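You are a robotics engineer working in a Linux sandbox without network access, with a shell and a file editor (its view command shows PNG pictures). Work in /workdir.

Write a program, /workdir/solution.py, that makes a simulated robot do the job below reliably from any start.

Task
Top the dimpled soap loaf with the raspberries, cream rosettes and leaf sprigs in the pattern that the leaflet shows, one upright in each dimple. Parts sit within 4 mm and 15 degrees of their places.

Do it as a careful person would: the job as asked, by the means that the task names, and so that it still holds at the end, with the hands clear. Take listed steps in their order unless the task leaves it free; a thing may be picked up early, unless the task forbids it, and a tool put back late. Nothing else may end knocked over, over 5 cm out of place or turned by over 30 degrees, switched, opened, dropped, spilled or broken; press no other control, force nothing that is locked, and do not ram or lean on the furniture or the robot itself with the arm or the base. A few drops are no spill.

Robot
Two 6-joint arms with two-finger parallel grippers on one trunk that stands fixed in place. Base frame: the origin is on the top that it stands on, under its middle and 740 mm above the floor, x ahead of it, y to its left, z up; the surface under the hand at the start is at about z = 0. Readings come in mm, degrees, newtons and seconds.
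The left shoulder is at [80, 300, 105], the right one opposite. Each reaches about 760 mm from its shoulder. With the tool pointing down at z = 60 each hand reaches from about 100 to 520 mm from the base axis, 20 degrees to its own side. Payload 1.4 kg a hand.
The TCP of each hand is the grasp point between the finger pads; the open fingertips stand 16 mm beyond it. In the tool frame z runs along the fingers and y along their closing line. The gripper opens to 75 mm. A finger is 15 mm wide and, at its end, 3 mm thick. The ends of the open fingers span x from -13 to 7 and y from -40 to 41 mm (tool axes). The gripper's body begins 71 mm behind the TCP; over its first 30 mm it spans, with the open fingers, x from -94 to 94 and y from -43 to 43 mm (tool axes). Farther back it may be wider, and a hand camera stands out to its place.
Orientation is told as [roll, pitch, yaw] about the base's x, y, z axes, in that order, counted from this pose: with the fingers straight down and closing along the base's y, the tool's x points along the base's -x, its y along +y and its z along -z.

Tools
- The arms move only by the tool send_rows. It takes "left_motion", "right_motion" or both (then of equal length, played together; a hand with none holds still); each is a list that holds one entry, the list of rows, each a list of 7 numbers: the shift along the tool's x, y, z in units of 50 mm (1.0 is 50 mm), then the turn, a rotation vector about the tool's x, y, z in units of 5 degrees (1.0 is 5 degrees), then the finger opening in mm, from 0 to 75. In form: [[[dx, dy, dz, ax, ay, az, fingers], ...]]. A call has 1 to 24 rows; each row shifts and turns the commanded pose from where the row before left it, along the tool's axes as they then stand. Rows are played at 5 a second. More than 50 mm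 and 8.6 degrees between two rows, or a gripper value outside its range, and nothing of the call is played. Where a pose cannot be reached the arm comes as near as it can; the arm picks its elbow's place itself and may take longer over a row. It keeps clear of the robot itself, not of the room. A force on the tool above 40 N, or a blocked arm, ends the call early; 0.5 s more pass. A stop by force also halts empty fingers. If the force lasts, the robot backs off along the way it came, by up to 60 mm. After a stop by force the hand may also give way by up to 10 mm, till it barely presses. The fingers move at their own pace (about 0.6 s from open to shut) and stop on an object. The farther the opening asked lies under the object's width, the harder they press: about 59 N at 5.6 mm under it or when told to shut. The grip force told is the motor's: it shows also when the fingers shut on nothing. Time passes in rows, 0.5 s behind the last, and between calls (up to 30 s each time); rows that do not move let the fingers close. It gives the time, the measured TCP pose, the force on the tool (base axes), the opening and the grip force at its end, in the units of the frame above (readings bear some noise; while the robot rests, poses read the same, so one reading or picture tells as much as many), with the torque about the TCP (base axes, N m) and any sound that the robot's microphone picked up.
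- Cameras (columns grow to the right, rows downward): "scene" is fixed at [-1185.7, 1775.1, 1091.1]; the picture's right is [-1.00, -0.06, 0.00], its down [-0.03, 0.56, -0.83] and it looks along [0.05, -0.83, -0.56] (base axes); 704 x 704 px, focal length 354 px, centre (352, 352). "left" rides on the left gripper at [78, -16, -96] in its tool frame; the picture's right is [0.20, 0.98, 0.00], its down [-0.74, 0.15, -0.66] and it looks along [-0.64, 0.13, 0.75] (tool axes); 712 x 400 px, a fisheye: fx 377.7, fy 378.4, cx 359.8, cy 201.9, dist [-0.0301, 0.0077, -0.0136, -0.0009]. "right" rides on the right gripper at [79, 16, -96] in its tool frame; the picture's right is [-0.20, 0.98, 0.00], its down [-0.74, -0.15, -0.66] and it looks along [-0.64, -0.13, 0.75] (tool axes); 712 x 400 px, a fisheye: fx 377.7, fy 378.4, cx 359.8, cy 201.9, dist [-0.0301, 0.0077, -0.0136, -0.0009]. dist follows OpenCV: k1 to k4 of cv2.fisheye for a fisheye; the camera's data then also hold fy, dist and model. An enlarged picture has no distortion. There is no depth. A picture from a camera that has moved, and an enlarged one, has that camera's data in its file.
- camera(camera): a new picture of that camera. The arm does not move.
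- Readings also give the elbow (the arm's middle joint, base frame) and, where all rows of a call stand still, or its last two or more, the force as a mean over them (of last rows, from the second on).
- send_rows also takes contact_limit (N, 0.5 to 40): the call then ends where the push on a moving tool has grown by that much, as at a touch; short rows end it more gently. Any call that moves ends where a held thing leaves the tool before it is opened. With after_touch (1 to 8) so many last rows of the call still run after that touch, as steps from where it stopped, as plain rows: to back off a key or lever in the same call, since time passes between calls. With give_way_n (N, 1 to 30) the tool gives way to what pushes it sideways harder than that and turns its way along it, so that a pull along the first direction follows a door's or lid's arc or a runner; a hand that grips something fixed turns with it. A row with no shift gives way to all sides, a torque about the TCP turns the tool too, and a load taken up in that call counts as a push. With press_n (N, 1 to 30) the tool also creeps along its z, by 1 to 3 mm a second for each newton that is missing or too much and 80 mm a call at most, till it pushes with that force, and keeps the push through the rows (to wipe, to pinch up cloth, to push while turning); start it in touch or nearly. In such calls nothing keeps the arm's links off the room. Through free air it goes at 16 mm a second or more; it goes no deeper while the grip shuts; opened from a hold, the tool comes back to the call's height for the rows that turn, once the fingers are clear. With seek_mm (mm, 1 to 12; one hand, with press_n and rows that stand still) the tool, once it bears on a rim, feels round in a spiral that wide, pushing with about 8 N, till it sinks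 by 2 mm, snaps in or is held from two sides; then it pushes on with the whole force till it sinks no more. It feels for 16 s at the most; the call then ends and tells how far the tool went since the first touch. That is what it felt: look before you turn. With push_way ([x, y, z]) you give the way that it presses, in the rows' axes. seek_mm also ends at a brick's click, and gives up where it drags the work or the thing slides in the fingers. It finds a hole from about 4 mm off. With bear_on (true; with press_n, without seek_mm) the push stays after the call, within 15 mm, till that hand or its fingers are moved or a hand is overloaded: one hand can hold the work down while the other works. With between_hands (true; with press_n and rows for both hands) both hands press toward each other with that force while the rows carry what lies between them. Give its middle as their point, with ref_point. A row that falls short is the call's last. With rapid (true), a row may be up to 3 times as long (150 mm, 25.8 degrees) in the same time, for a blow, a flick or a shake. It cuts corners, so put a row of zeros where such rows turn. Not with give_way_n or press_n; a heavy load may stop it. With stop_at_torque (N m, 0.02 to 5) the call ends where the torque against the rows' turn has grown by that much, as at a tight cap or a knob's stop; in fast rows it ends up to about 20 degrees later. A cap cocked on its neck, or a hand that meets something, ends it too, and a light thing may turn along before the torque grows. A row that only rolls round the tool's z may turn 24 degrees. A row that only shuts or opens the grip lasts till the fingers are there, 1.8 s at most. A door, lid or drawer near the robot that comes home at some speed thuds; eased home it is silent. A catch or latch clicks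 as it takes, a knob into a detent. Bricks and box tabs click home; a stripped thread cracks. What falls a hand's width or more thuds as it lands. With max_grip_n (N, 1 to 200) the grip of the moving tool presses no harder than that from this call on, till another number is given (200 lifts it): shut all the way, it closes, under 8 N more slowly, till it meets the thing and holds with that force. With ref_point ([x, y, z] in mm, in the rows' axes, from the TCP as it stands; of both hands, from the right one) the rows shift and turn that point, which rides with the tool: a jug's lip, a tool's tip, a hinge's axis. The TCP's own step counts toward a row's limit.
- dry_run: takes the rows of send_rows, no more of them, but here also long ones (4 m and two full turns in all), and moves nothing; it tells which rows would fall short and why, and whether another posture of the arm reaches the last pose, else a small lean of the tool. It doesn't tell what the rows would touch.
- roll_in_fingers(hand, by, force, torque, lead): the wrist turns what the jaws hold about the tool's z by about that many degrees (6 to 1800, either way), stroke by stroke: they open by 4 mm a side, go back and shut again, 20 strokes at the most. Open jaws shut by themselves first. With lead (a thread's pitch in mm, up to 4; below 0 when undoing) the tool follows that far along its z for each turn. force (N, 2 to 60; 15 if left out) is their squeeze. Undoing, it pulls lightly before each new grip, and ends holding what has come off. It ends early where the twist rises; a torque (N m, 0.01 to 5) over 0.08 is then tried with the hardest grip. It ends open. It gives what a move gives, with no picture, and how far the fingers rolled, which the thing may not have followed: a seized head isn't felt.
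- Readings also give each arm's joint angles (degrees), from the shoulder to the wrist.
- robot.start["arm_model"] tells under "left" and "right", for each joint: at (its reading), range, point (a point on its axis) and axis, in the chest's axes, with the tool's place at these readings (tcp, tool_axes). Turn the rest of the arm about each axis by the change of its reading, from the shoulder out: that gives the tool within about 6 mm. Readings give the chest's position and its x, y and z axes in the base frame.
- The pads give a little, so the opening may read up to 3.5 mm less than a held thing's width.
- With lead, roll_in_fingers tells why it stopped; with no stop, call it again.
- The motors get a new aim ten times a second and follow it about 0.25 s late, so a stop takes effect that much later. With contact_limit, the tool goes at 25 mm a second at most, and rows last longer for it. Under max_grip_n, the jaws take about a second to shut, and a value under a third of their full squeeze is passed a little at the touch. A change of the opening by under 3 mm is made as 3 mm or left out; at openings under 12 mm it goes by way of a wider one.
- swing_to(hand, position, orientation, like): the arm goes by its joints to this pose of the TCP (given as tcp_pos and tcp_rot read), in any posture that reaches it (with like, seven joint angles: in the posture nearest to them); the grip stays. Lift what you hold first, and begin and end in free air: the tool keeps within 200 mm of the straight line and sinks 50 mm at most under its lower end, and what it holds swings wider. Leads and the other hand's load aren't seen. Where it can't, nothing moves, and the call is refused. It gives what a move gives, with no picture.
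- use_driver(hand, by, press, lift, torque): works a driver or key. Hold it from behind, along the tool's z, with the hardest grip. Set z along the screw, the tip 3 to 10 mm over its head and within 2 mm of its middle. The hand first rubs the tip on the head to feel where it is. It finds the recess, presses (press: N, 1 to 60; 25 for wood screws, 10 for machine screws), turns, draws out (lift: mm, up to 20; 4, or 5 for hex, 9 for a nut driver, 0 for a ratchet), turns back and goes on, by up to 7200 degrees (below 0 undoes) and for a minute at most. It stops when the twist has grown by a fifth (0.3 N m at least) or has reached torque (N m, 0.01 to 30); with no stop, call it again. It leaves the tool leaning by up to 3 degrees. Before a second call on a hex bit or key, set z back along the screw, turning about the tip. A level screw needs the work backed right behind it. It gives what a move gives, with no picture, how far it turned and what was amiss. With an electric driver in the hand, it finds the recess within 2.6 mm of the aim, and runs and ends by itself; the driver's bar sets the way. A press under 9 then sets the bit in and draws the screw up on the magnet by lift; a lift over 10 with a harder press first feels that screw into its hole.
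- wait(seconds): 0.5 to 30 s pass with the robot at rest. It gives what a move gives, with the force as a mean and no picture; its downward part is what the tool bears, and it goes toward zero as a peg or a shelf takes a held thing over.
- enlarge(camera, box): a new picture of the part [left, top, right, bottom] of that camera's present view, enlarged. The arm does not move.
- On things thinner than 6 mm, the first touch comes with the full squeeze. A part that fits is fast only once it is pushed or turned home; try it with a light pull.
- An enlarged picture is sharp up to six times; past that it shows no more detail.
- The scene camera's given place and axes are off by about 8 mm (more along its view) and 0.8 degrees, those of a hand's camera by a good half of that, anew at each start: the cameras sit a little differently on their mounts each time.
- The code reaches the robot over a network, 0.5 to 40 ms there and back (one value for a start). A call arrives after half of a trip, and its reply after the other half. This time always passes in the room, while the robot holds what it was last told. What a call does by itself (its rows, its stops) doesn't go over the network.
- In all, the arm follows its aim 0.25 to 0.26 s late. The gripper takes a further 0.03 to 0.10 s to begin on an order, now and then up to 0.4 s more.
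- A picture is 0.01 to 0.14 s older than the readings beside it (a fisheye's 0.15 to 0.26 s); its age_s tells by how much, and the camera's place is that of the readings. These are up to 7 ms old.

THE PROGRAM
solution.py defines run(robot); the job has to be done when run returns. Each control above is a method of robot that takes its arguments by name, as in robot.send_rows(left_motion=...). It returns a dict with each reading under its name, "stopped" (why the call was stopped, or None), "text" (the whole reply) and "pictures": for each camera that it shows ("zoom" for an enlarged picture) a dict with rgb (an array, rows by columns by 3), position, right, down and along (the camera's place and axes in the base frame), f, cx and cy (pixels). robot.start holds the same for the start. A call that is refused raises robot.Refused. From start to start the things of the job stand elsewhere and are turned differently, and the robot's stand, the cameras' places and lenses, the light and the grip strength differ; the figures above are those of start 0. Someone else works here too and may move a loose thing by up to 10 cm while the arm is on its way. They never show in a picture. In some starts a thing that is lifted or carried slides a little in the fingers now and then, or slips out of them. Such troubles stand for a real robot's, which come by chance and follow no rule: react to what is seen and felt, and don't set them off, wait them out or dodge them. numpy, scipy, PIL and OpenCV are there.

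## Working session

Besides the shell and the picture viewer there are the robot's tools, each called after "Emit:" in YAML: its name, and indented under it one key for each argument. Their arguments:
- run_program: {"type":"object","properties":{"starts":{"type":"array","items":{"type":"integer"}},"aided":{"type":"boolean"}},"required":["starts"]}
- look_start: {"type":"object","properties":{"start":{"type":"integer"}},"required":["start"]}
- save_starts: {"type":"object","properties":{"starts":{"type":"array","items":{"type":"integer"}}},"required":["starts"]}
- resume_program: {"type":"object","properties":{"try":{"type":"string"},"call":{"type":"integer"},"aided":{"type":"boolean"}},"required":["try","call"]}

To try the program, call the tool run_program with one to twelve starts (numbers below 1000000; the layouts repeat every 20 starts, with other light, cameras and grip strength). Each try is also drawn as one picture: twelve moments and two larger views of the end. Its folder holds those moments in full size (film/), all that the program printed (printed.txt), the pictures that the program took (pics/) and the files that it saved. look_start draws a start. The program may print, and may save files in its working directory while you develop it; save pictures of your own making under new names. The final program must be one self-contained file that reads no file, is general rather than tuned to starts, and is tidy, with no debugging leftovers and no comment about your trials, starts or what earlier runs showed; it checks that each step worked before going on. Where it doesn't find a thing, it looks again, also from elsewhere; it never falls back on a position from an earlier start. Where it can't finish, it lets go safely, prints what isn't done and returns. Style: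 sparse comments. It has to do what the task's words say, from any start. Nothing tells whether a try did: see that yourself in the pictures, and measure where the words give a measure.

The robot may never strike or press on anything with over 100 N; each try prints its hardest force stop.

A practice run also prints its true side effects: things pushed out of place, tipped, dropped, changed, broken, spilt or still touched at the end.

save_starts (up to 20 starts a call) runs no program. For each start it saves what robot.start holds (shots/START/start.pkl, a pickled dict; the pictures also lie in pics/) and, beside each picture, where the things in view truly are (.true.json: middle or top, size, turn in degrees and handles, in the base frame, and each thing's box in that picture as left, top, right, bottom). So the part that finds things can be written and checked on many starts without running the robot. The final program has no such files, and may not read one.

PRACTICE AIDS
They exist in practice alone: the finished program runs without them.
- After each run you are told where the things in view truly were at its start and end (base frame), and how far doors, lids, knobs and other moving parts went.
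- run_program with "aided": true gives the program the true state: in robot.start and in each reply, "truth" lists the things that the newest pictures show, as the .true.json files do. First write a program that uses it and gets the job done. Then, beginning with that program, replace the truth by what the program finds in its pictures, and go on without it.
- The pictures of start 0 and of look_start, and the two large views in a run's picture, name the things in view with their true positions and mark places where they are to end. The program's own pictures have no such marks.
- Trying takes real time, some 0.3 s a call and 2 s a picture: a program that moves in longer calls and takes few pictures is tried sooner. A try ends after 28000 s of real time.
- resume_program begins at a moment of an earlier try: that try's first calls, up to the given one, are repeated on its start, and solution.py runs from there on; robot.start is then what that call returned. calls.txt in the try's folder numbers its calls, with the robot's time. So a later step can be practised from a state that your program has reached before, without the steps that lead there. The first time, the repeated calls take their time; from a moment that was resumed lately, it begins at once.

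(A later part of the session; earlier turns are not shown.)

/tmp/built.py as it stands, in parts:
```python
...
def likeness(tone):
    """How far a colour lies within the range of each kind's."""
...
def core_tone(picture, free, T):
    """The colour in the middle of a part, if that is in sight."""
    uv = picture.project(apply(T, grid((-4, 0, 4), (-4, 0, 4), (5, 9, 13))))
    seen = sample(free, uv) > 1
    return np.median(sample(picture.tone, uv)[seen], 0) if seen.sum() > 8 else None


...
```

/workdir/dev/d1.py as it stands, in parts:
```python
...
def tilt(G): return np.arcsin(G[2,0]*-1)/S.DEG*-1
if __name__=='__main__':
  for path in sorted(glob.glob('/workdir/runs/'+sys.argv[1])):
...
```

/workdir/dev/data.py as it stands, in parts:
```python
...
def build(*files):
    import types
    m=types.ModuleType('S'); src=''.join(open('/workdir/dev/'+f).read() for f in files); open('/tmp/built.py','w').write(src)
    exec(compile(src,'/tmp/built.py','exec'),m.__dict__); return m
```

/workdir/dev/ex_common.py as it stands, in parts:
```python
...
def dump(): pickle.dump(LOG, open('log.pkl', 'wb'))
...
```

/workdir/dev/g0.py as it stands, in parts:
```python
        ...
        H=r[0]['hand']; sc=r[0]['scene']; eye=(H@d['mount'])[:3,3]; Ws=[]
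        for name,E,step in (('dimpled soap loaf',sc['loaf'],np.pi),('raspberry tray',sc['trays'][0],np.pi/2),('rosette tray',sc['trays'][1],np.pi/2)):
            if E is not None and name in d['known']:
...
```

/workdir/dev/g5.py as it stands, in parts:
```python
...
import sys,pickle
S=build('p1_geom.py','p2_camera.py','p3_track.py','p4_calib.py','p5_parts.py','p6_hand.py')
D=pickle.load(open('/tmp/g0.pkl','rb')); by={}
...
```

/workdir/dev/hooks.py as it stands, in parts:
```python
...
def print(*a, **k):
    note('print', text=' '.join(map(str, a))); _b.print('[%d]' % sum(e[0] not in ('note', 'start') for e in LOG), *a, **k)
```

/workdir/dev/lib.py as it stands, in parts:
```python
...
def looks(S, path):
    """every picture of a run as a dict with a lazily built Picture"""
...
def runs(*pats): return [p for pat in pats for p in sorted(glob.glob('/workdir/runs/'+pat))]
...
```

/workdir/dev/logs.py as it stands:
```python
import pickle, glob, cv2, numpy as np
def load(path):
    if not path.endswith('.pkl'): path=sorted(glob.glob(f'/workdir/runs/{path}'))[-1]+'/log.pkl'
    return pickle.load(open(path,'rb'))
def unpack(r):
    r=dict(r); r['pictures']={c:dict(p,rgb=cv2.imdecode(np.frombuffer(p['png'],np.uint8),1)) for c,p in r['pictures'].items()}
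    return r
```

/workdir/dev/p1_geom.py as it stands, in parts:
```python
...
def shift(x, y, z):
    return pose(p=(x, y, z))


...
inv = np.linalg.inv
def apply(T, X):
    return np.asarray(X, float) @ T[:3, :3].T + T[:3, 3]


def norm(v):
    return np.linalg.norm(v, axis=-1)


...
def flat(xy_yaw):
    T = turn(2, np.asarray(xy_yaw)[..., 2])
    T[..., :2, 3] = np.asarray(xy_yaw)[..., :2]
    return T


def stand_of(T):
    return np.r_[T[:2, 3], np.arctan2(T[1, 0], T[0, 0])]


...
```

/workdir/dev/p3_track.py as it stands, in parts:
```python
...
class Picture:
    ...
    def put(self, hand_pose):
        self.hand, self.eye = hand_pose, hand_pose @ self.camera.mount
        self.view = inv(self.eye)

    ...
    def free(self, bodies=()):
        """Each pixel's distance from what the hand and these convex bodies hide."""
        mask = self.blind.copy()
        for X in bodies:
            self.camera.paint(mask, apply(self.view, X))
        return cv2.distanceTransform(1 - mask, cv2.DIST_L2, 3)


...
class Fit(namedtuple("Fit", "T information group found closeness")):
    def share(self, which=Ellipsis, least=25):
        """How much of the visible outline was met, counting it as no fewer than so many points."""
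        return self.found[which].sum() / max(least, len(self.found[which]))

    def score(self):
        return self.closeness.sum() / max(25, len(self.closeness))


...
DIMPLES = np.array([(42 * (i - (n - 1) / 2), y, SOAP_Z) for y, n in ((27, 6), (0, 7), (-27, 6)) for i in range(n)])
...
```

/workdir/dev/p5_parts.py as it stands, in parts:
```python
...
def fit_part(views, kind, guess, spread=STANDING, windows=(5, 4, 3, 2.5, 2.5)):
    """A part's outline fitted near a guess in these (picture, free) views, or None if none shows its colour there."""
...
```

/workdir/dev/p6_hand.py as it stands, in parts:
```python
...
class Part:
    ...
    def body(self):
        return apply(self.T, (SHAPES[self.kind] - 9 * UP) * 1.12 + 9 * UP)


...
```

```bash
cd /workdir/dev; cat > f2.py <<'E'
"""inspection features for every part that truly is in or on a dimple"""
from lib import *
import pickle,sys,itertools
S=build('p1_geom.py','p2_camera.py','p3_track.py','p4_calib.py','p5_parts.py','p6_hand.py')
KIND={'rasp':0,'crea':1,'leaf':2}
def inspections(pats,part):
    for path in runs(*pats)[part::2]:
        for isins,D in itertools.groupby(looks(S,path),lambda d:'inspect' in d['where']):
            if not isins: continue
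            D=list(D); P=[]
            for d in D:
                r=[r for k,r in d['after'] if k=='looked'][0]
                if 'loaf' in r['shows']:
                    p=d['pic'](); p.put(S.inv(r['scene']['loaf'])@r['hand']); p.rgb=d['rgb']; p.n=d['n']; P.append(p)
            sc=r['scene']; x=D[-1]['known']['dimpled soap loaf']; yaw=S.stand_of(sc['loaf'])[2]; ty=x['yaw']*S.DEG; ty+=np.pi*np.round((yaw-ty)/np.pi)
            W=S.inv(S.flat((*x['centre'][:2],ty))); truth={}
            for d in D:
                for y in d['truth']:
                    if y['name'][:4] in KIND and y['size'][0]<40 and y['centre'][2]>60: truth[tuple(y['centre'])]=(KIND[y['name'][:4]],S.apply(W,y['centre']),y['tilt'])
            truth=list(truth.values())
            for i,k in sc['topped'].items():
                if all(S.norm((t[1]-S.DIMPLES[i])[:2])>12 for t in truth): truth.append((k,S.DIMPLES[i]+8*S.UP,-1))
            yield path[-11:],P,truth
if __name__=='__main__':
  rows=[]
  for name,P,truth in inspections(sys.argv[3:],int(sys.argv[2])):
    parts=[S.Part(k,S.shift(*c-10*S.UP)) for k,c,t in truth]
    for (kind,c,tilt),me in zip(truth,parts):
        i=int(np.argmin(S.norm(S.DIMPLES-c))); q=S.Part(kind,S.shift(*S.DIMPLES[i]-4*S.UP)); V=[]
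        for p in P:
            eye=p.eye[:3,3]
            if S.norm(q.middle-eye)<300: V.append((p,p.free([o.body() for o in parts if o is not me and S.norm(o.middle-q.middle)<70 and S.norm(o.middle-eye)<S.norm(q.middle-eye)])))
        fit=S.fit_part(V,q.kind,q.T,(3,3,2,0.2,0.2,1e-4),(4,3,2.5,2.5,2.5)); rigid=S.fit_part(V,q.kind,q.T,(1,1,0.01,1e-4,1e-4,1e-4),(3,2.5,2.5))
        if fit is None: rows.append((name,i,kind,(c-S.DIMPLES[i]),tilt,None)); continue
        d=S.inv(q.T)@fit.T
        rows.append((name,i,kind,(c-S.DIMPLES[i]),tilt,dict(c=S.apply(d,10*S.UP)-10*S.UP,tilt=d[:2,2]/S.DEG,share=fit.share(),score=fit.score(),n=len(fit.found),rigid=rigid.score())))
  pickle.dump(rows,open(sys.argv[1],'wb'))
E
time (OMP_NUM_THREADS=1 python f2.py /tmp/f2a.pkl 0 '01[345]*' & OMP_NUM_THREADS=1 python f2.py /tmp/f2b.pkl 1 '01[345]*'; wait)
cat > f3.py <<'E'
import pickle,numpy as np
np.set_printoptions(precision=2,suppress=True,linewidth=220)
R=sum((pickle.load(open(f'/tmp/f2{x}.pkl','rb')) for x in 'ab'),[]); N=np.linalg.norm
for k in range(3):
    for name,sel in (('seated',lambda r:0<=r[4]<5 and N(r[3][:2])<4),('unknown',lambda r:r[4]<0),('perch<15',lambda r:5<=r[4]<15 and N(r[3][:2])<4),('perch>15',lambda r:15<=r[4]<40 and N(r[3][:2])<4),('lying',lambda r:r[4]>=40 and N(r[3][:2])<6),('off',lambda r:r[4]<40 and 4<=N(r[3][:2])<10)):
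        X=[r[5] for r in R if r[2]==k and sel(r) and r[5]]
        if X:
            P=(0,3,50,97,100) if len(X)>25 else (0,25,50,100)
            print('RWL'[k],name,len(X),*['%s%s'%(n,np.percentile([g(r) for r in X],P).round(d)) for n,g,d in (('z',lambda r:r['c'][2],1),('tilt',lambda r:N(r['tilt']),0),('xy',lambda r:N(r['c'][:2]),1),('sh',lambda r:r['share']*100,0),('gain',lambda r:(r['score']-r['rigid'])*100,0))])
print(sum(r[5] is None for r in R if N(r[3][:2])<4))
E
python f3.py
```

```text
R seated 115 z[-0.3 -0.2  0.8  1.7  2.1] tilt[ 0.  2.  8. 15. 20.] xy[0.1 0.2 1.1 2.1 2.2] sh[78. 80. 90. 98. 99.] gain[ 0.  1.  6. 12. 14.]
R perch<15 6 z[2.1 2.2 2.5 2.8] tilt[ 2.  5.  8. 14.] xy[0.8 1.1 1.3 2.4] sh[81. 83. 85. 93.] gain[15. 17. 22. 35.]
R perch>15 1 z[3.1 3.1 3.1 3.1] tilt[16. 16. 16. 16.] xy[1.6 1.6 1.6 1.6] sh[83. 83. 83. 83.] gain[23. 23. 23. 23.]
R lying 1 z[1.4 1.4 1.4 1.4] tilt[18. 18. 18. 18.] xy[2.6 2.6 2.6 2.6] sh[75. 75. 75. 75.] gain[21. 21. 21. 21.]
R off 2 z[-0.5 -0.5 -0.5 -0.4] tilt[ 8.  9.  9. 10.] xy[0.1 0.3 0.5 0.8] sh[39. 41. 43. 47.] gain[1. 1. 2. 4.]
W seated 115 z[-1.5 -0.4  0.3  1.3  1.4] tilt[ 1.  1.  5. 11. 13.] xy[0.2 0.3 0.9 1.7 2.1] sh[ 86.  88.  95.  99. 100.] gain[-1. -0.  2.  6.  8.]
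W perch<15 31 z[0.4 0.5 1.6 2.5 2.9] tilt[ 2.  2.  9. 16. 16.] xy[0.4 0.5 1.3 2.3 2.6] sh[89. 90. 94. 97. 98.] gain[ 1.  3.  9. 17. 19.]
W perch>15 7 z[1.3 1.6 2.2 2.7] tilt[ 2.  7. 10. 14.] xy[1.8 2.1 2.4 4.4] sh[88. 91. 92. 94.] gain[ 3.  8. 11. 34.]
W lying 3 z[0.9 1.3 1.7 2.3] tilt[ 3.  4.  4. 13.] xy[1.6 2.1 2.6 4.5] sh[64. 69. 75. 78.] gain[ 5.  6.  6. 15.]
W off 5 z[-1.7 -0.9 -0.7  0.4] tilt[ 1.  1.  5. 17.] xy[1.3 1.6 2.3 3.6] sh[22. 39. 39. 42.] gain[ 0.  1.  2. 10.]
L seated 53 z[-1.8 -1.7 -0.3  1.   1.9] tilt[0. 1. 3. 7. 7.] xy[0.4 0.5 1.  2.  2.1] sh[80. 83. 92. 96. 98.] gain[-1. -0.  2.  9. 12.]
L unknown 50 z[-3.  -1.6 -0.4  0.6  0.7] tilt[ 0.  1.  3.  8. 10.] xy[0.3 0.3 1.  2.  2.2] sh[82. 85. 91. 97. 98.] gain[-1. -1.  2.  6.  7.]
L perch<15 9 z[-0.2  0.7  1.   1.7] tilt[ 4. 12. 12. 15.] xy[1.3 1.7 1.8 2. ] sh[86. 92. 93. 97.] gain[ 2. 10. 14. 29.]
L perch>15 2 z[0.4 0.7 1.  1.7] tilt[15. 16. 16. 17.] xy[2.5 2.5 2.5 2.5] sh[94. 94. 95. 95.] gain[22. 26. 31. 39.]
L lying 2 z[0.6 0.8 0.9 1.2] tilt[13. 14. 14. 14.] xy[1.3 1.4 1.5 1.8] sh[63. 64. 65. 68.] gain[5. 6. 7. 9.]
L off 1 z[-0.5 -0.5 -0.5 -0.5] tilt[18. 18. 18. 18.] xy[2.6 2.6 2.6 2.6] sh[61. 61. 61. 61.] gain[17. 17. 17. 17.]
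14
real	0m22.683s
user	0m43.067s
sys	0m1.592s
```

```bash
cd /workdir/dev; cat > x.py <<'E'
from lib import *
import pickle
sh={0:[],1:[],2:[]}
for path in runs('01[35]*'):
    L=load(path+'/log.pkl'); last=None
    for t,k,r in L:
        if t!='note': continue
        if k=='part' and r['where'].startswith('locate<pick'): last=r
        if k=='grip' and r['to']==0 and last is not None: sh[last['kind']].append(last['share'] or 0); last=None
for k,v in sh.items(): print(k,len(v),(100*np.sort(v)[:8]).round(),np.median(v))
R=sum((pickle.load(open(f'/tmp/f2{x}.pkl','rb')) for x in 'ab'),[]); N=np.linalg.norm
print([(r[0],r[1],r[2],r[4]) for r in R if r[5] is None and N(r[3][:2])<4])
for k in range(3):
    A=[r[5] for r in R if r[2]==k and r[5] and r[4]<5 and N(r[3][:2])<4]; B=[(r[5],r[4]) for r in R if r[2]==k and r[5] and 5<=r[4]<40 and N(r[3][:2])<4]
    for a,b,c in ((0,0,0),(0.05,0,0),(0.1,0,0),(0.05,0.5,0),(0.1,0.5,0),(0.05,0.5,5),(0.2,0.5,0)):
        g=lambda r:r['c'][2]+a*N(r['tilt'])+b*N(r['c'][:2])+c*(r['score']-r['rigid'])
        x=np.array([g(r) for r in A]); th=np.percentile(x,97); y=np.array([g(r) for r,t in B]); t=np.array([t for r,t in B])
        print('RWL'[k],a,b,c,'th %.2f'%th,'caught %.2f'%np.mean(y>th),(y[t>=15]-th)/x.std())
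E
python x.py
```

```text
0 139 [ 89.0  96.0  96.0  97.0  97.0  97.0  97.0  97.0] 1.0
1 98 [ 72.0  74.0  89.0  89.0  89.0  89.0  90.0  90.0] 0.958904109589041
2 78 [ 80.0  82.0  83.0  84.0  85.0  89.0  90.0  90.0] 0.9350448933782267
[('013_start15', 5, 2, 0), ('013_start15', 5, 2, 0), ('/014_start4', 7, 1, 0), ('/014_start4', 3, 1, 12), ('/014_start4', 0, 1, 13), ('/014_start4', 18, 1, 13), ('/014_start4', 11, 1, 12), ('/014_start4', 5, 2, 14), ('/014_start4', 7, 1, 0), ('/014_start4', 3, 1, 12), ('/014_start4', 0, 1, 13), ('/014_start4', 18, 1, 13), ('/014_start4', 11, 1, 12), ('/014_start4', 5, 2, 14)]
R 0 0 0 th 1.66 caught 1.00 [ 2.8]
R 0.05 0 0 th 2.13 caught 1.00 [ 3.4]
R 0.1 0 0 th 2.69 caught 1.00 [ 3.5]
R 0.05 0.5 0 th 2.82 caught 1.00 [ 3.4]
R 0.1 0.5 0 th 3.28 caught 0.71 [ 3.6]
R 0.05 0.5 5 th 3.27 caught 1.00 [ 3.8]
R 0.2 0.5 0 th 4.54 caught 0.71 [ 3.0]
W 0 0 0 th 1.27 caught 0.82 [ 2.8  0.2  2.9  1.3  2.2  1.9  0.1]
W 0.05 0 0 th 1.60 caught 0.89 [ 3.3 -0.3  2.9  1.6  2.9  2.0  0.7]
W 0.1 0 0 th 1.88 caught 0.87 [ 3.7 -0.6  2.7  1.9  3.5  2.1  1.2]
W 0.05 0.5 0 th 1.97 caught 0.87 [ 5.5  0.8  6.1  2.6  4.1  3.4  2.3]
W 0.1 0.5 0 th 2.41 caught 0.89 [ 5.3  0.1  5.4  2.5  4.2  3.1  2.4]
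W 0.05 0.5 5 th 2.20 caught 0.89 [ 6.8  0.6  8.4  2.9  5.1  3.5  2.7]
W 0.2 0.5 0 th 3.07 caught 0.82 [ 4.9 -0.6  4.2  2.4  4.3  2.6  2.6]
L 0 0 0 th 0.73 caught 0.64 [-0.5  1.4]
L 0.05 0 0 th 1.03 caught 0.82 [ 0.2  1.9]
L 0.1 0 0 th 1.36 caught 0.82 [ 0.9  2.4]
L 0.05 0.5 0 th 1.51 caught 0.91 [ 1.2  3.0]
L 0.1 0.5 0 th 1.74 caught 1.00 [ 2.0  3.5]
L 0.05 0.5 5 th 1.60 caught 1.00 [ 2.7  5.8]
L 0.2 0.5 0 th 2.42 caught 1.00 [ 2.9  4.1]
```

```bash
cd /workdir/dev; cat > x.py <<'E'
from f2 import *
for name,P,truth in list(inspections(['014_start4'],0))[:1]+list(inspections(['013_start15'],0)):
    print(name,len(P))
    for kind,c,tilt in truth:
        i=int(np.argmin(S.norm(S.DIMPLES-c)))
        if i in (5,7):
            T=S.shift(*S.DIMPLES[i]-4*S.UP); print(i,kind,c-S.DIMPLES[i],[(int(S.norm(p.eye[:3,3]-c)),None if (t:=S.core_tone(p,p.free(),T)) is None else (S.likeness(t)*100).round().astype(int).tolist()) for p in P])
E
python x.py
```

```text
/014_start4 9
7 1 [ 1.1 -0.4  7.0] [(164, [-50, 5, -16]), (279, [-56, 7, -13]), (133, None), (290, None), (181, [-59, 2, -17]), (330, None), (131, [-55, 9, -9]), (268, None), (203, None)]
5 2 [ 1.5 -1.0 10.0] [(279, [-48, -7, 7]), (202, [-62, -33, 20]), (226, [-40, -1, 0]), (191, [-67, -21, 15]), (244, [-52, -1, 1]), (184, [-49, -13, 9]), (154, None), (184, None), (356, [-41, -1, 1])]
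7 1 [ 0.8  0.6  7.0] [(163, [-50, 5, -16]), (279, [-56, 7, -13]), (133, None), (290, None), (181, [-59, 2, -17]), (330, None), (131, [-55, 9, -9]), (268, None), (203, None)]
5 2 [ 1.2 -0.1 10.0] [(279, [-48, -7, 7]), (202, [-62, -33, 20]), (226, [-40, -1, 0]), (191, [-67, -21, 15]), (244, [-52, -1, 1]), (184, [-49, -13, 9]), (153, None), (184, None), (355, [-41, -1, 1])]
013_start15 10
7 1 [ 0.3 -0.8  7.0] [(201, None), (208, [-51, 1, -1]), (221, [-58, 3, -3]), (218, [-36, -4, -18]), (316, None), (249, [-54, 6, -6]), (227, [-45, 5, -12]), (194, [-52, 4, -4]), (200, None), (182, [-56, 2, -2])]
5 2 [ 0.7  0.2  9.0] [(146, [-49, -9, 9]), (340, [-45, -12, 5]), (207, None), (149, None), (167, [-41, -18, 1]), (332, None), (217, [-58, -26, 18]), (292, None), (151, [-48, -16, 8]), (259, None)]
5 2 [-1.2  0.7  9.0] [(145, [-49, -9, 9]), (338, [-45, -12, 5]), (206, None), (148, None), (168, [-41, -18, 1]), (330, None), (216, [-58, -26, 18]), (291, None), (151, [-48, -16, 8]), (258, None)]
```

```bash
cd /workdir/dev; wc -l p*.py; cat mk.sh; cat p1_geom.py p2_camera.py
```

```text
  160 p1_geom.py
   65 p2_camera.py
  246 p3_track.py
   80 p4_calib.py
  137 p5_parts.py
  250 p6_hand.py
  551 p7_job.py
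   14 pv.py
 1503 total
#!/bin/bash
cd /workdir/dev
cat p1_geom.py p2_camera.py p3_track.py p4_calib.py p5_parts.py p6_hand.py p7_job.py > final.py
if [ "$1" = final ]; then cp final.py ../solution.py; else cat final.py $1 rec.py hooks.py > ../solution.py; fi
"""Tops the soap loaf with raspberries, rosettes and leaf sprigs as the leaflet shows.

Lengths are in mm. A hand's pose is that of its tool axes at the middle of the fingertips.
"""
from collections import namedtuple
from functools import partial
from itertools import product

import cv2
import numpy as np
from scipy import ndimage
from scipy.optimize import least_squares
from scipy.spatial.transform import Rotation

DEG = np.pi / 180
UP = np.array([0.0, 0.0, 1.0])
DOWN = np.diag([-1.0, 1.0, -1.0, 1.0])


# ---------------------------------------------------------------- geometry

def pose(R=np.eye(3), p=(0, 0, 0)):
    T = np.eye(4)
    T[:3, :3], T[:3, 3] = R, p
    return T


def shift(x, y, z):
    return pose(p=(x, y, z))


def turn(axis, angle):
    """Rotations about x, y or z (0, 1, 2), one for each angle."""
    T = np.zeros(np.shape(angle) + (4, 4)) + np.eye(4)
    i, j = (axis + 1) % 3, (axis + 2) % 3
    T[..., i, i] = T[..., j, j] = np.cos(angle)
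    T[..., j, i] = np.sin(angle)
    T[..., i, j] = -np.sin(angle)
    return T


def twist(x):
    return pose(cv2.Rodrigues(np.array(x[3:], float))[0], x[:3])


def untwist(T):
    return np.concatenate([T[..., :3, 3], Rotation.from_matrix(T[..., :3, :3]).as_rotvec()], -1)


inv = np.linalg.inv


def apply(T, X):
    return np.asarray(X, float) @ T[:3, :3].T + T[:3, 3]


def norm(v):
    return np.linalg.norm(v, axis=-1)


def unit(v):
    return v / (norm(v)[..., None] + 1e-12)


def flat(xy_yaw):
    T = turn(2, np.asarray(xy_yaw)[..., 2])
    T[..., :2, 3] = np.asarray(xy_yaw)[..., :2]
    return T


def stand_of(T):
    return np.r_[T[:2, 3], np.arctan2(T[1, 0], T[0, 0])]


def grasp_pose(p, yaw, tilt):
    """Fingertips at p, heading yaw, the fingers pointing forward of straight down by tilt."""
    T = turn(2, yaw) @ turn(1, -np.asarray(tilt)) @ DOWN
    T[..., :3, 3] = p
    return T


def raised(T, dz):
    return shift(0, 0, dz) @ T


def circle(n):
    a = np.arange(n) * 2 * np.pi / n
    return np.c_[np.cos(a), np.sin(a), np.zeros(n)]


def grid(xs, ys, zs):
    return np.stack(np.meshgrid(xs, ys, zs, indexing="ij"), -1).reshape(-1, 3).astype(float)


TIP = shift(0, 0, 16)


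class Chain:
    """Closed-form kinematics: base yaw, three pitch joints, wrist swing, tool roll."""

    def __init__(self, start, side):
        model = start["arm_model"][side]
        joints = [0, 1, 3, 4, 5, 6]
        chest = pose(np.transpose(start["chest axes"]), start["chest position"])
        P = apply(chest, np.array(model["point"])[joints])
        tool = chest @ pose(np.transpose(model["tool_axes"]), model["tcp"])
        self.base = np.r_[P[0, :2], 0]
        self.shoulder = np.array([norm(P[1, :2] - P[0, :2]), 0, P[1, 2]])
        self.upper, self.fore = norm(P[2] - P[1]), norm(P[3] - P[2])
        self.link = ((P[4] - P[3]) @ tool[:3, 2]) * UP
        self.tool = apply(inv(tool @ TIP), P[3] + self.link[2] * tool[:3, 2]) * (-1, 0, -1)
        here = self.ik(tool @ TIP)
        self.limits = here[:, None] + (np.array(model["range"]) - np.array(model["at"])[:, None])[joints] * DEG
        self.limits[[0, 4, 5]] = np.outer((140, 88, 118), (-DEG, DEG))

    def frames(self, q):
        """The frame after each joint, and last the fingertips."""
        q = np.asarray(q)
        steps = [(self.base, 2), (self.shoulder, 1), (self.upper * UP, 1), (self.fore * UP, 1),
                 (self.link, 0), (0 * UP, 2)]
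        T, out = np.eye(4), []
        for j, (offset, axis) in enumerate(steps):
            T = T @ pose(p=offset) @ turn(axis, q[..., j])
            out.append(T)
        return np.stack(out + [T @ pose(p=self.tool)], -3)

    def fk(self, q):
        return self.frames(q)[..., 6, :, :]

    def ik(self, T):
        """Joint angles; the elbow is straight where the pose is too far."""
        w = T[..., :3, 3] - T[..., :3, :3] @ self.tool - self.base
        yaw = np.arctan2(w[..., 1], w[..., 0])
        M = turn(2, -yaw) @ T
        pitch = np.arctan2(M[..., 0, 2], M[..., 2, 2]) % (2 * np.pi)
        link = turn(1, pitch)[..., :3, :3] @ self.link
        x = norm(w[..., :2]) - link[..., 0] - self.shoulder[0]
        z = w[..., 2] - link[..., 2] - self.shoulder[2]
        c = (x * x + z * z - self.upper ** 2 - self.fore ** 2) / (2 * self.upper * self.fore)
        elbow = np.arccos(np.clip(c, -1, 1))
        lean = np.arctan2(x, z) - np.arctan2(self.fore * np.sin(elbow), self.upper + self.fore * np.cos(elbow))
        return np.stack([yaw, lean, elbow, pitch - lean - elbow, -np.arcsin(np.clip(M[..., 1, 2], -1, 1)),
                         np.arctan2(M[..., 1, 0], M[..., 1, 1])], -1)

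    def gravity(self, q):
        """Rough torque of the links' weight on each joint (N m)."""
        F = self.frames(q)
        P = F[:, :3, 3]
        centres = np.r_[(P[1:4] + P[2:5]) / 2, [P[5], (P[5] + P[6]) / 2]]
        torque = np.zeros(6)
        for j, axis in zip(range(1, 5), (1, 1, 1, 0)):
            arms = np.cross(F[j, :3, axis], centres[j - 1:] - P[j])[:, 2]
            torque[j] = -9.81e-3 * arms @ np.array([1.5, 1.0, 0.45, 0.4, 0.7])[j - 1:]
        return torque

    def slack(self, q):
        """The least distance from a joint's stop or a singular posture, in degrees."""
        low = self.limits[:, 0] + np.array([0, 30, 28, 0, 10, 0]) * DEG
        high = self.limits[:, 1] - np.array([0, 10, 25, 0, 10, 0]) * DEG
        return np.minimum(q - low, high - q).min(-1) / DEG


# ---------------------------------------------------------------- cameras

# Cross sections of a finger: z, then x from, x to and y of its inner face and of its outer face.
FINGER = np.array([[0, -5.7, 5.9, 0, -3, 6.35, 2.76],
                   [-26.7, -28, 6.6, 0.5, -7, 6.2, 7.55],
                   [-68, -66.3, 7.8, 3.6, -14, 6.7, 24.4],
                   [-91, -84, 8, 0, -40, 8, 30]])


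def finger_corners(opening, heights=FINGER[:, 0]):
    """Both fingers' corners, indexed by finger, height, corner."""
    S = np.transpose([np.interp(-np.asarray(heights), -FINGER[:, 0], column) for column in FINGER.T])
    V = S[:, [[1, 3, 0], [2, 3, 0], [5, 6, 0], [4, 6, 0]]] + (0, opening / 2, 0)
    return np.stack([V, V * (1, -1, 1)])


class Camera:
    """A hand's fisheye: its lens, its place on the hand and its colour cast."""

    def __init__(self, data, hand_pose):
        self.focal = np.array([data["f"], data["fy"]])
        self.centre = np.array([data["cx"], data["cy"]]) - 0.5
        self.lens = np.r_[data["dist"][::-1], 1]
        self.shape = data["rgb"].shape[:2]
        axes = Rotation.from_matrix(np.c_[data["right"], data["down"], data["along"]])
        self.mount = inv(hand_pose) @ pose(axes.as_matrix(), data["position"])
        self.cast = np.zeros(3, np.float32)

    def project(self, X):
        r = norm(X[..., :2]) + 1e-9
        angle = np.arctan2(r, X[..., 2])
        reach = np.where(angle < 1.25, angle * np.polyval(self.lens, angle ** 2), angle)
        return self.centre + self.focal * X[..., :2] * (reach / r)[..., None]

    def rays(self, uv):
        xy = (np.asarray(uv, float) - self.centre) / self.focal
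        angle = r = norm(xy)[..., None] + 1e-9
        for _ in range(8):
            angle = np.minimum(r / np.polyval(self.lens, angle ** 2), 1.25)
        return np.concatenate([xy / r * np.sin(angle), np.cos(angle)], -1)

    def paint(self, mask, X):
        """Fills the outline of the convex body with corners X (camera axes)."""
        if len(X) < 9:
            X = np.concatenate([X * (1 - t) + X[:, None] * t for t in (0.12, 0.25, 0.37, 0.5)]).reshape(-1, 3)
        X = X[unit(X)[:, 2] > 0.2]
        if len(X):
            cv2.fillConvexPoly(mask, cv2.convexHull(np.round(self.project(X)).astype(np.int32)), 1)

    def blind(self, opening):
        """The pixels that show only the hand itself or lie at the picture's border."""
        mask = cv2.circle(np.ones(self.shape, np.uint8), tuple(self.centre.astype(int)), 396, 0, -1)
        bodies = [V[k:k + 2].reshape(-1, 3) for V in finger_corners(opening) for k in range(3)]
        for V in bodies + [grid((-45, 12), (-50, 50), (-76, -96))]:
            self.paint(mask, apply(inv(self.mount), V))
        mask[[0, -1]] = mask[:, [0, -1]] = 1
        return mask


def sample(image, uv):
    flat_uv = np.float32(uv).reshape(-1, uv.shape[-2], 2)
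    values = cv2.remap(image, flat_uv, None, cv2.INTER_LINEAR, borderMode=cv2.BORDER_CONSTANT)
    return values.reshape(uv.shape[:-1] + image.shape[2:])
```

```bash
cd /workdir/dev; cat p3_track.py
```

```text
# Weights on log red, green and blue.
RED, YELLOW, PINK = np.float32([[1, -1, 0], [0, 1, -1], [1, -1.35, 0.35]])
LIGHT = np.float32([1, 1, 1]) / 3


class Picture:
    def __init__(self, camera, rgb, opening, hand_pose):
        self.camera, self.opening = camera, opening
        self.tone = np.log(cv2.GaussianBlur(np.float32(rgb), (0, 0), 0.7) + 6) - camera.cast
        self.blind = camera.blind(opening)
        self.put(hand_pose)

    def put(self, hand_pose):
        self.hand, self.eye = hand_pose, hand_pose @ self.camera.mount
        self.view = inv(self.eye)

    def project(self, X):
        return self.camera.project(apply(self.view, X))

    def hit(self, uv, z):
        """Where the pixels' rays meet the height z."""
        rays = self.camera.rays(uv) @ self.eye[:3, :3].T
        return self.eye[:3, 3] + rays * (self.eye[2, 3] - z) / np.maximum(-rays[..., 2:], 1e-3)

    def free(self, bodies=()):
        """Each pixel's distance from what the hand and these convex bodies hide."""
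        mask = self.blind.copy()
        for X in bodies:
            self.camera.paint(mask, apply(self.view, X))
        return cv2.distanceTransform(1 - mask, cv2.DIST_L2, 3)


# ---------------------------------------------------------------- fitting outlines to pictures

Outline = namedtuple("Outline", "points along inward mix blur group")


class Fit(namedtuple("Fit", "T information group found closeness")):
    def share(self, which=Ellipsis, least=25):
        """How much of the visible outline was met, counting it as no fewer than so many points."""
        return self.found[which].sum() / max(least, len(self.found[which]))

    def score(self):
        return self.closeness.sum() / max(25, len(self.closeness))


def find_edges(picture, free, T, outline, window):
    """Looks across each visible outline point for the step of its colour mix."""
    uv = picture.project(apply(T, outline.points))
    along = unit(picture.project(apply(T, outline.points + outline.along)) - uv)
    normal = along[:, ::-1] * (1, -1)
    scale = ((picture.project(apply(T, outline.points + outline.inward)) - uv) * normal).sum(1)
    normal, scale = normal * np.sign(scale)[:, None], np.abs(scale)
    seen = np.flatnonzero((sample(free, uv) > 4) & (scale > 0.35) & (scale < 30))
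    if len(seen) == 0:
        return seen, uv[seen], normal[seen], scale[seen], scale[seen]
    uv, along, normal = uv[seen], along[seen], normal[seen]
    reach = np.clip(window * scale[seen], 1.5, 45)[:, None]
    step = 0.5 * max(1, window / 3)
    offsets = step * np.arange(-int(reach.max() / step) - 8, int(reach.max() / step) + 9)
    lines = uv[:, None] + offsets[:, None] * normal[:, None]
    tones = sum(sample(picture.tone, lines + k * along[:, None]) for k in (-1.5, 0, 1.5)) / 3
    slope = ndimage.gaussian_filter1d((tones @ outline.mix[seen, :, None])[..., 0], 2, order=1) * 5
    peak = (slope >= np.roll(slope, 1, 1)) & (slope >= np.roll(slope, -1, 1))
    merit = slope * np.exp(-0.5 * (offsets / reach) ** 2) * (peak & (np.abs(offsets) <= reach) & (sample(free, lines) > 3))
    rows, best = np.arange(len(seen)), np.clip(merit.argmax(1), 1, len(offsets) - 2)
    a, b, c = (slope[rows, best + k] for k in (-1, 0, 1))
    at = offsets[best] + step * np.clip(0.5 * (a - c) / (a - 2 * b + c - 1e-9), -1, 1)
    at -= outline.blur[seen]
    weight = np.clip(b, 0, 1) * (merit[rows, best] > 0.15)
    return seen, uv + at[:, None] * normal, normal, weight, reach[:, 0]


def fit_outline(views, start, pivot, spread, windows):
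    """Moves a model from its starting pose till its outline lies on the edges in the pictures.

    views: (picture, free, outline_for(pose, window)); spread: the expected error about the pivot's axes.
    """
    x, prior = np.zeros(6), np.diag(1 / np.square(spread))
    rest = inv(pivot) @ start

    def misses(x):
        T = pivot @ twist(x) @ rest
        return np.concatenate([((p.project(apply(T, X)) - uv) * n).sum(1) for p, X, uv, n in edges])

    for window in windows:
        T, edges, extras = pivot @ twist(x) @ rest, [], []
        for picture, free, outline_for in views:
            outline = outline_for(T, window)
            seen, uv, normal, weight, reach = find_edges(picture, free, T, outline, window)
            edges.append((picture, outline.points[seen], uv, normal))
            extras.append((weight, np.maximum(reach / 3, 0.8), outline.group[seen]))
        weight, tolerance, group = map(np.concatenate, zip(*extras))
        for _ in range(3):
            r = misses(x)
            J = np.transpose([(misses(x + d) - r) / 1e-4 for d in np.eye(6) * 1e-4])
            WJ = J.T * weight / (1 + (r / tolerance) ** 2) ** 2 / tolerance ** 2 / 2
            x = x - np.linalg.solve(WJ @ J + prior, WJ @ r + prior @ x)
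    r = np.abs(misses(x)) / tolerance
    return Fit(pivot @ twist(x) @ rest, WJ @ J, group, (r < 1.8) & (weight > 0.25), weight / (1 + r * r))


def silhouette(V, eye, spacing):
    """Points, tangents and inward ways along the outline of the convex body with corners V."""
    ahead = unit(V.mean(0) - eye)
    across = unit(np.cross(ahead, (0.3, 0.9, 0.1)))
    xy = (V - eye) @ np.c_[across, np.cross(ahead, across)] / ((V - eye) @ ahead)[:, None]
    ring = V[cv2.convexHull(np.float32(xy * 100), returnPoints=False)[:, 0]]
    ring = np.r_[ring, ring[:1]]
    run = np.r_[0, np.cumsum(norm(np.diff(ring, axis=0)))]
    at = np.arange(spacing / 2, run[-1], spacing)
    points = np.transpose([np.interp(at, run, column) for column in ring.T])
    along = unit(np.diff(ring, axis=0))[np.searchsorted(run, at) - 1]
    return points, along, unit(np.cross(points - eye, along))


def finger_outline(picture, T, window):
    pieces, eye = [], (inv(T) @ picture.eye)[:3, 3]
    for V in finger_corners(picture.opening):
        for k, spacing in enumerate((1.2, 4)):
            points, along, inward = silhouette(V[k:k + 2].reshape(-1, 3), eye, spacing)
            keep = (np.abs(along[:, 2]) > 0.1) | (points[:, 2] > -1)
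            pieces.append((points[keep], along[keep], inward[keep]))
    points, along, inward = map(np.concatenate, zip(*pieces))
    return Outline(points, along, inward, np.tile(-3 * LIGHT, (len(points), 1)), np.full(len(points), 0.7), np.zeros(len(points), int))


def fit_fingers(pictures):
    """Where the fingers truly stand in the frame that the camera's given place refers to."""
    views = []
    for picture in pictures:
        picture.put(np.eye(4))
        free = np.pad(np.full(np.subtract(picture.camera.shape, 12), 9, np.float32), 6)
        views.append((picture, free, partial(finger_outline, picture)))
    spread = np.r_[5, 4, 7, [0.2 * DEG] * 3]
    return fit_outline(views, np.eye(4), pictures[0].eye, spread, (11, 8, 6, 4, 2.5, 1.5, 1, 0.7))


# ---------------------------------------------------------------- the loaf and the trays

SOAP_Z, RIM_Z, DIMPLE_DEPTH = 77.0, 81.7, 4.0
DIMPLE_EDGE = circle(24) * 13.1 - 1.4 * UP
INNER, OUTER = np.array([157.2, 45.1]), np.array([166.0, 54.4])
DIMPLES = np.array([(42 * (i - (n - 1) / 2), y, SOAP_Z) for y, n in ((27, 6), (0, 7), (-27, 6)) for i in range(n)])
STARS = grid((-145, 145), (-33, 33), [SOAP_Z])
TRAY_Z, TRAY_RIM_Z = 4.0, 10.0
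ENDS, SIDES, HOLLOWS = 0, 1, 2


def rectangle(half, eye, heights, mix, blurs, sense=1):
    """Outline points round a rectangle; heights and blurs are those of its far and its near edges."""
    for axis, sign in product((0, 1), (-1, 1)):
        near, way, along = int(sign * eye[axis] > half[axis]), sign * np.eye(3)[axis], np.eye(3)[1 - axis]
        for t in np.linspace(7 - half[1 - axis], half[1 - axis] - 7, int(half[1 - axis] / 2.6)):
            yield way * half[axis] + t * along + heights[near] * UP, along, -sense * way, mix, blurs[near], axis


def guess_rectangles(picture, free, likeness, half, z):
    """Likely stands of a rectangle at height z whose pixels have a likeness of 1, amid others of -1."""
    cell = 4
    xs, ys = np.arange(-100, 760, cell), np.arange(-600, 600, cell)
    uv = picture.project(grid(xs, ys, [z])).reshape(len(xs), len(ys), 2)
    plan = np.float32(np.clip(sample(likeness, uv), -1, 1) * (sample(free, uv) > 3))
    offsets = np.arange(-50, 51) * cell
    best, best_yaw = np.full(plan.shape, -1.0), np.zeros(plan.shape)
    for yaw in np.arange(0, 180, 3) * DEG:
        out = (np.abs(apply(turn(2, -yaw), grid(offsets, offsets, [0]))[:, :2]) - half).max(1)
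        kernel = np.float32(out < -3) - 0.7 * ((out > 3) & (out < 24))
        score = cv2.filter2D(plan, -1, kernel.reshape(101, 101) / np.sum(out < -3), borderType=cv2.BORDER_CONSTANT)
        best_yaw[score > best] = yaw
        best = np.maximum(best, score)
    peaks = np.argwhere((best == ndimage.maximum_filter(best, 31)) & (best > 0.35))
    return [flat((xs[i], ys[j], best_yaw[i, j])) for i, j in sorted(peaks, key=lambda p: -best[tuple(p)])[:3]]


class Landmark:
    """A thing of known outline that stands on the table; T is its pose, once it has been found."""

    T, stand, lost = None, None, True

    def fit(self, picture, free, guess, known):
        """The outline fitted near a guess that is rough or known, or None if the thing isn't there."""
        windows = (6, 4, 3, 2.5, 2) if known else (14, 10, 8, 6, 4, 3, 2.5, 2)
        spread = np.repeat((3, 0.012) if known else (20, 0.06), 3)
        fit = fit_outline([(picture, free, partial(self.outline, picture))], guess, picture.hand, spread, windows)
        level = fit.T[2, 2] > np.cos(10 * DEG) and abs(fit.T[2, 3]) < 45
        return fit if level and self.matches(fit, known) else None

    def body(self):
        return apply(self.T, grid(*np.outer(self.half + 1, (-1, 1)), (0, self.top)))

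    def under(self, X):
        return self.T is not None and np.all(np.abs(apply(inv(self.T), X)[:2]) < self.half)

    def nearest_turn(self, guess):
        """Of the poses that look like the guess, the one that is turned least from the last known."""
        if self.T is None:
            return guess
        step = np.pi / 2 if self.half[0] == self.half[1] else np.pi
        return guess @ turn(2, step * np.round((stand_of(self.T) - stand_of(guess))[2] / step))


class Loaf(Landmark):
    half, top = OUTER, RIM_Z

    def outline(self, picture, T, window):
        eye = (inv(T) @ picture.eye)[:3, 3]
        pieces = [*rectangle(INNER, eye, (SOAP_Z, RIM_Z), 3 * (YELLOW - PINK), (0.85, 0.85), -1),
                  *rectangle(OUTER, eye, (RIM_Z, 0), 3 * YELLOW, (0.55, 1.0))]
        if window < 7:
            mix = 12 * PINK if window > 2.5 else 6 * PINK - (0, 6, 0)
            for (i, centre), (edge, way) in product(enumerate(DIMPLES), zip(DIMPLE_EDGE, circle(24))):
                pieces.append((centre + edge, way[[1, 0, 2]] * (1, -1, 1), -way, mix, 0.55, HOLLOWS + i))
        return Outline(*map(np.array, zip(*pieces)))

    def matches(self, fit, known):
        hollows = fit.group >= HOLLOWS
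        if known:
            return fit.share(~hollows, 50) > 0.6 and (hollows.sum() < 40 or fit.share(hollows) > 0.45)
        framed = fit.share(fit.group == ENDS, 22) > 0.55 and fit.share(fit.group == SIDES) > 0.65
        return framed and (fit.share(hollows, 60) > 0.55 or fit.share(~hollows, 200) > 0.85)

    def guesses(self, picture, free):
        pink = picture.tone @ PINK
        return guess_rectangles(picture, free, np.minimum(pink - 0.15, 0.75 - pink) * 15, INNER, SOAP_Z)


class Tray(Landmark):
    top = TRAY_RIM_Z

    def __init__(self, half, colour):
        self.half, self.colour = np.array(half, float), np.float32(colour)

    def outline(self, picture, T, window):
        pieces = rectangle(self.half, (inv(T) @ picture.eye)[:3, 3], (TRAY_RIM_Z - 0.15, 4.3), -5 * YELLOW, (0.25, 0.25))
        return Outline(*map(np.array, zip(*pieces)))

    def matches(self, fit, known):
        least = (12, 45) if known else (45, 100)
        return min(fit.share(fit.group == ENDS, least[0]), fit.share(fit.group == SIDES, least[0]), fit.share(least=least[1])) > 0.7

    def guesses(self, picture, free):
        unlike = norm(picture.tone @ np.c_[RED, YELLOW] - self.colour)
        return guess_rectangles(picture, free, (0.1 - unlike) * 25, self.half, TRAY_RIM_Z)
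```

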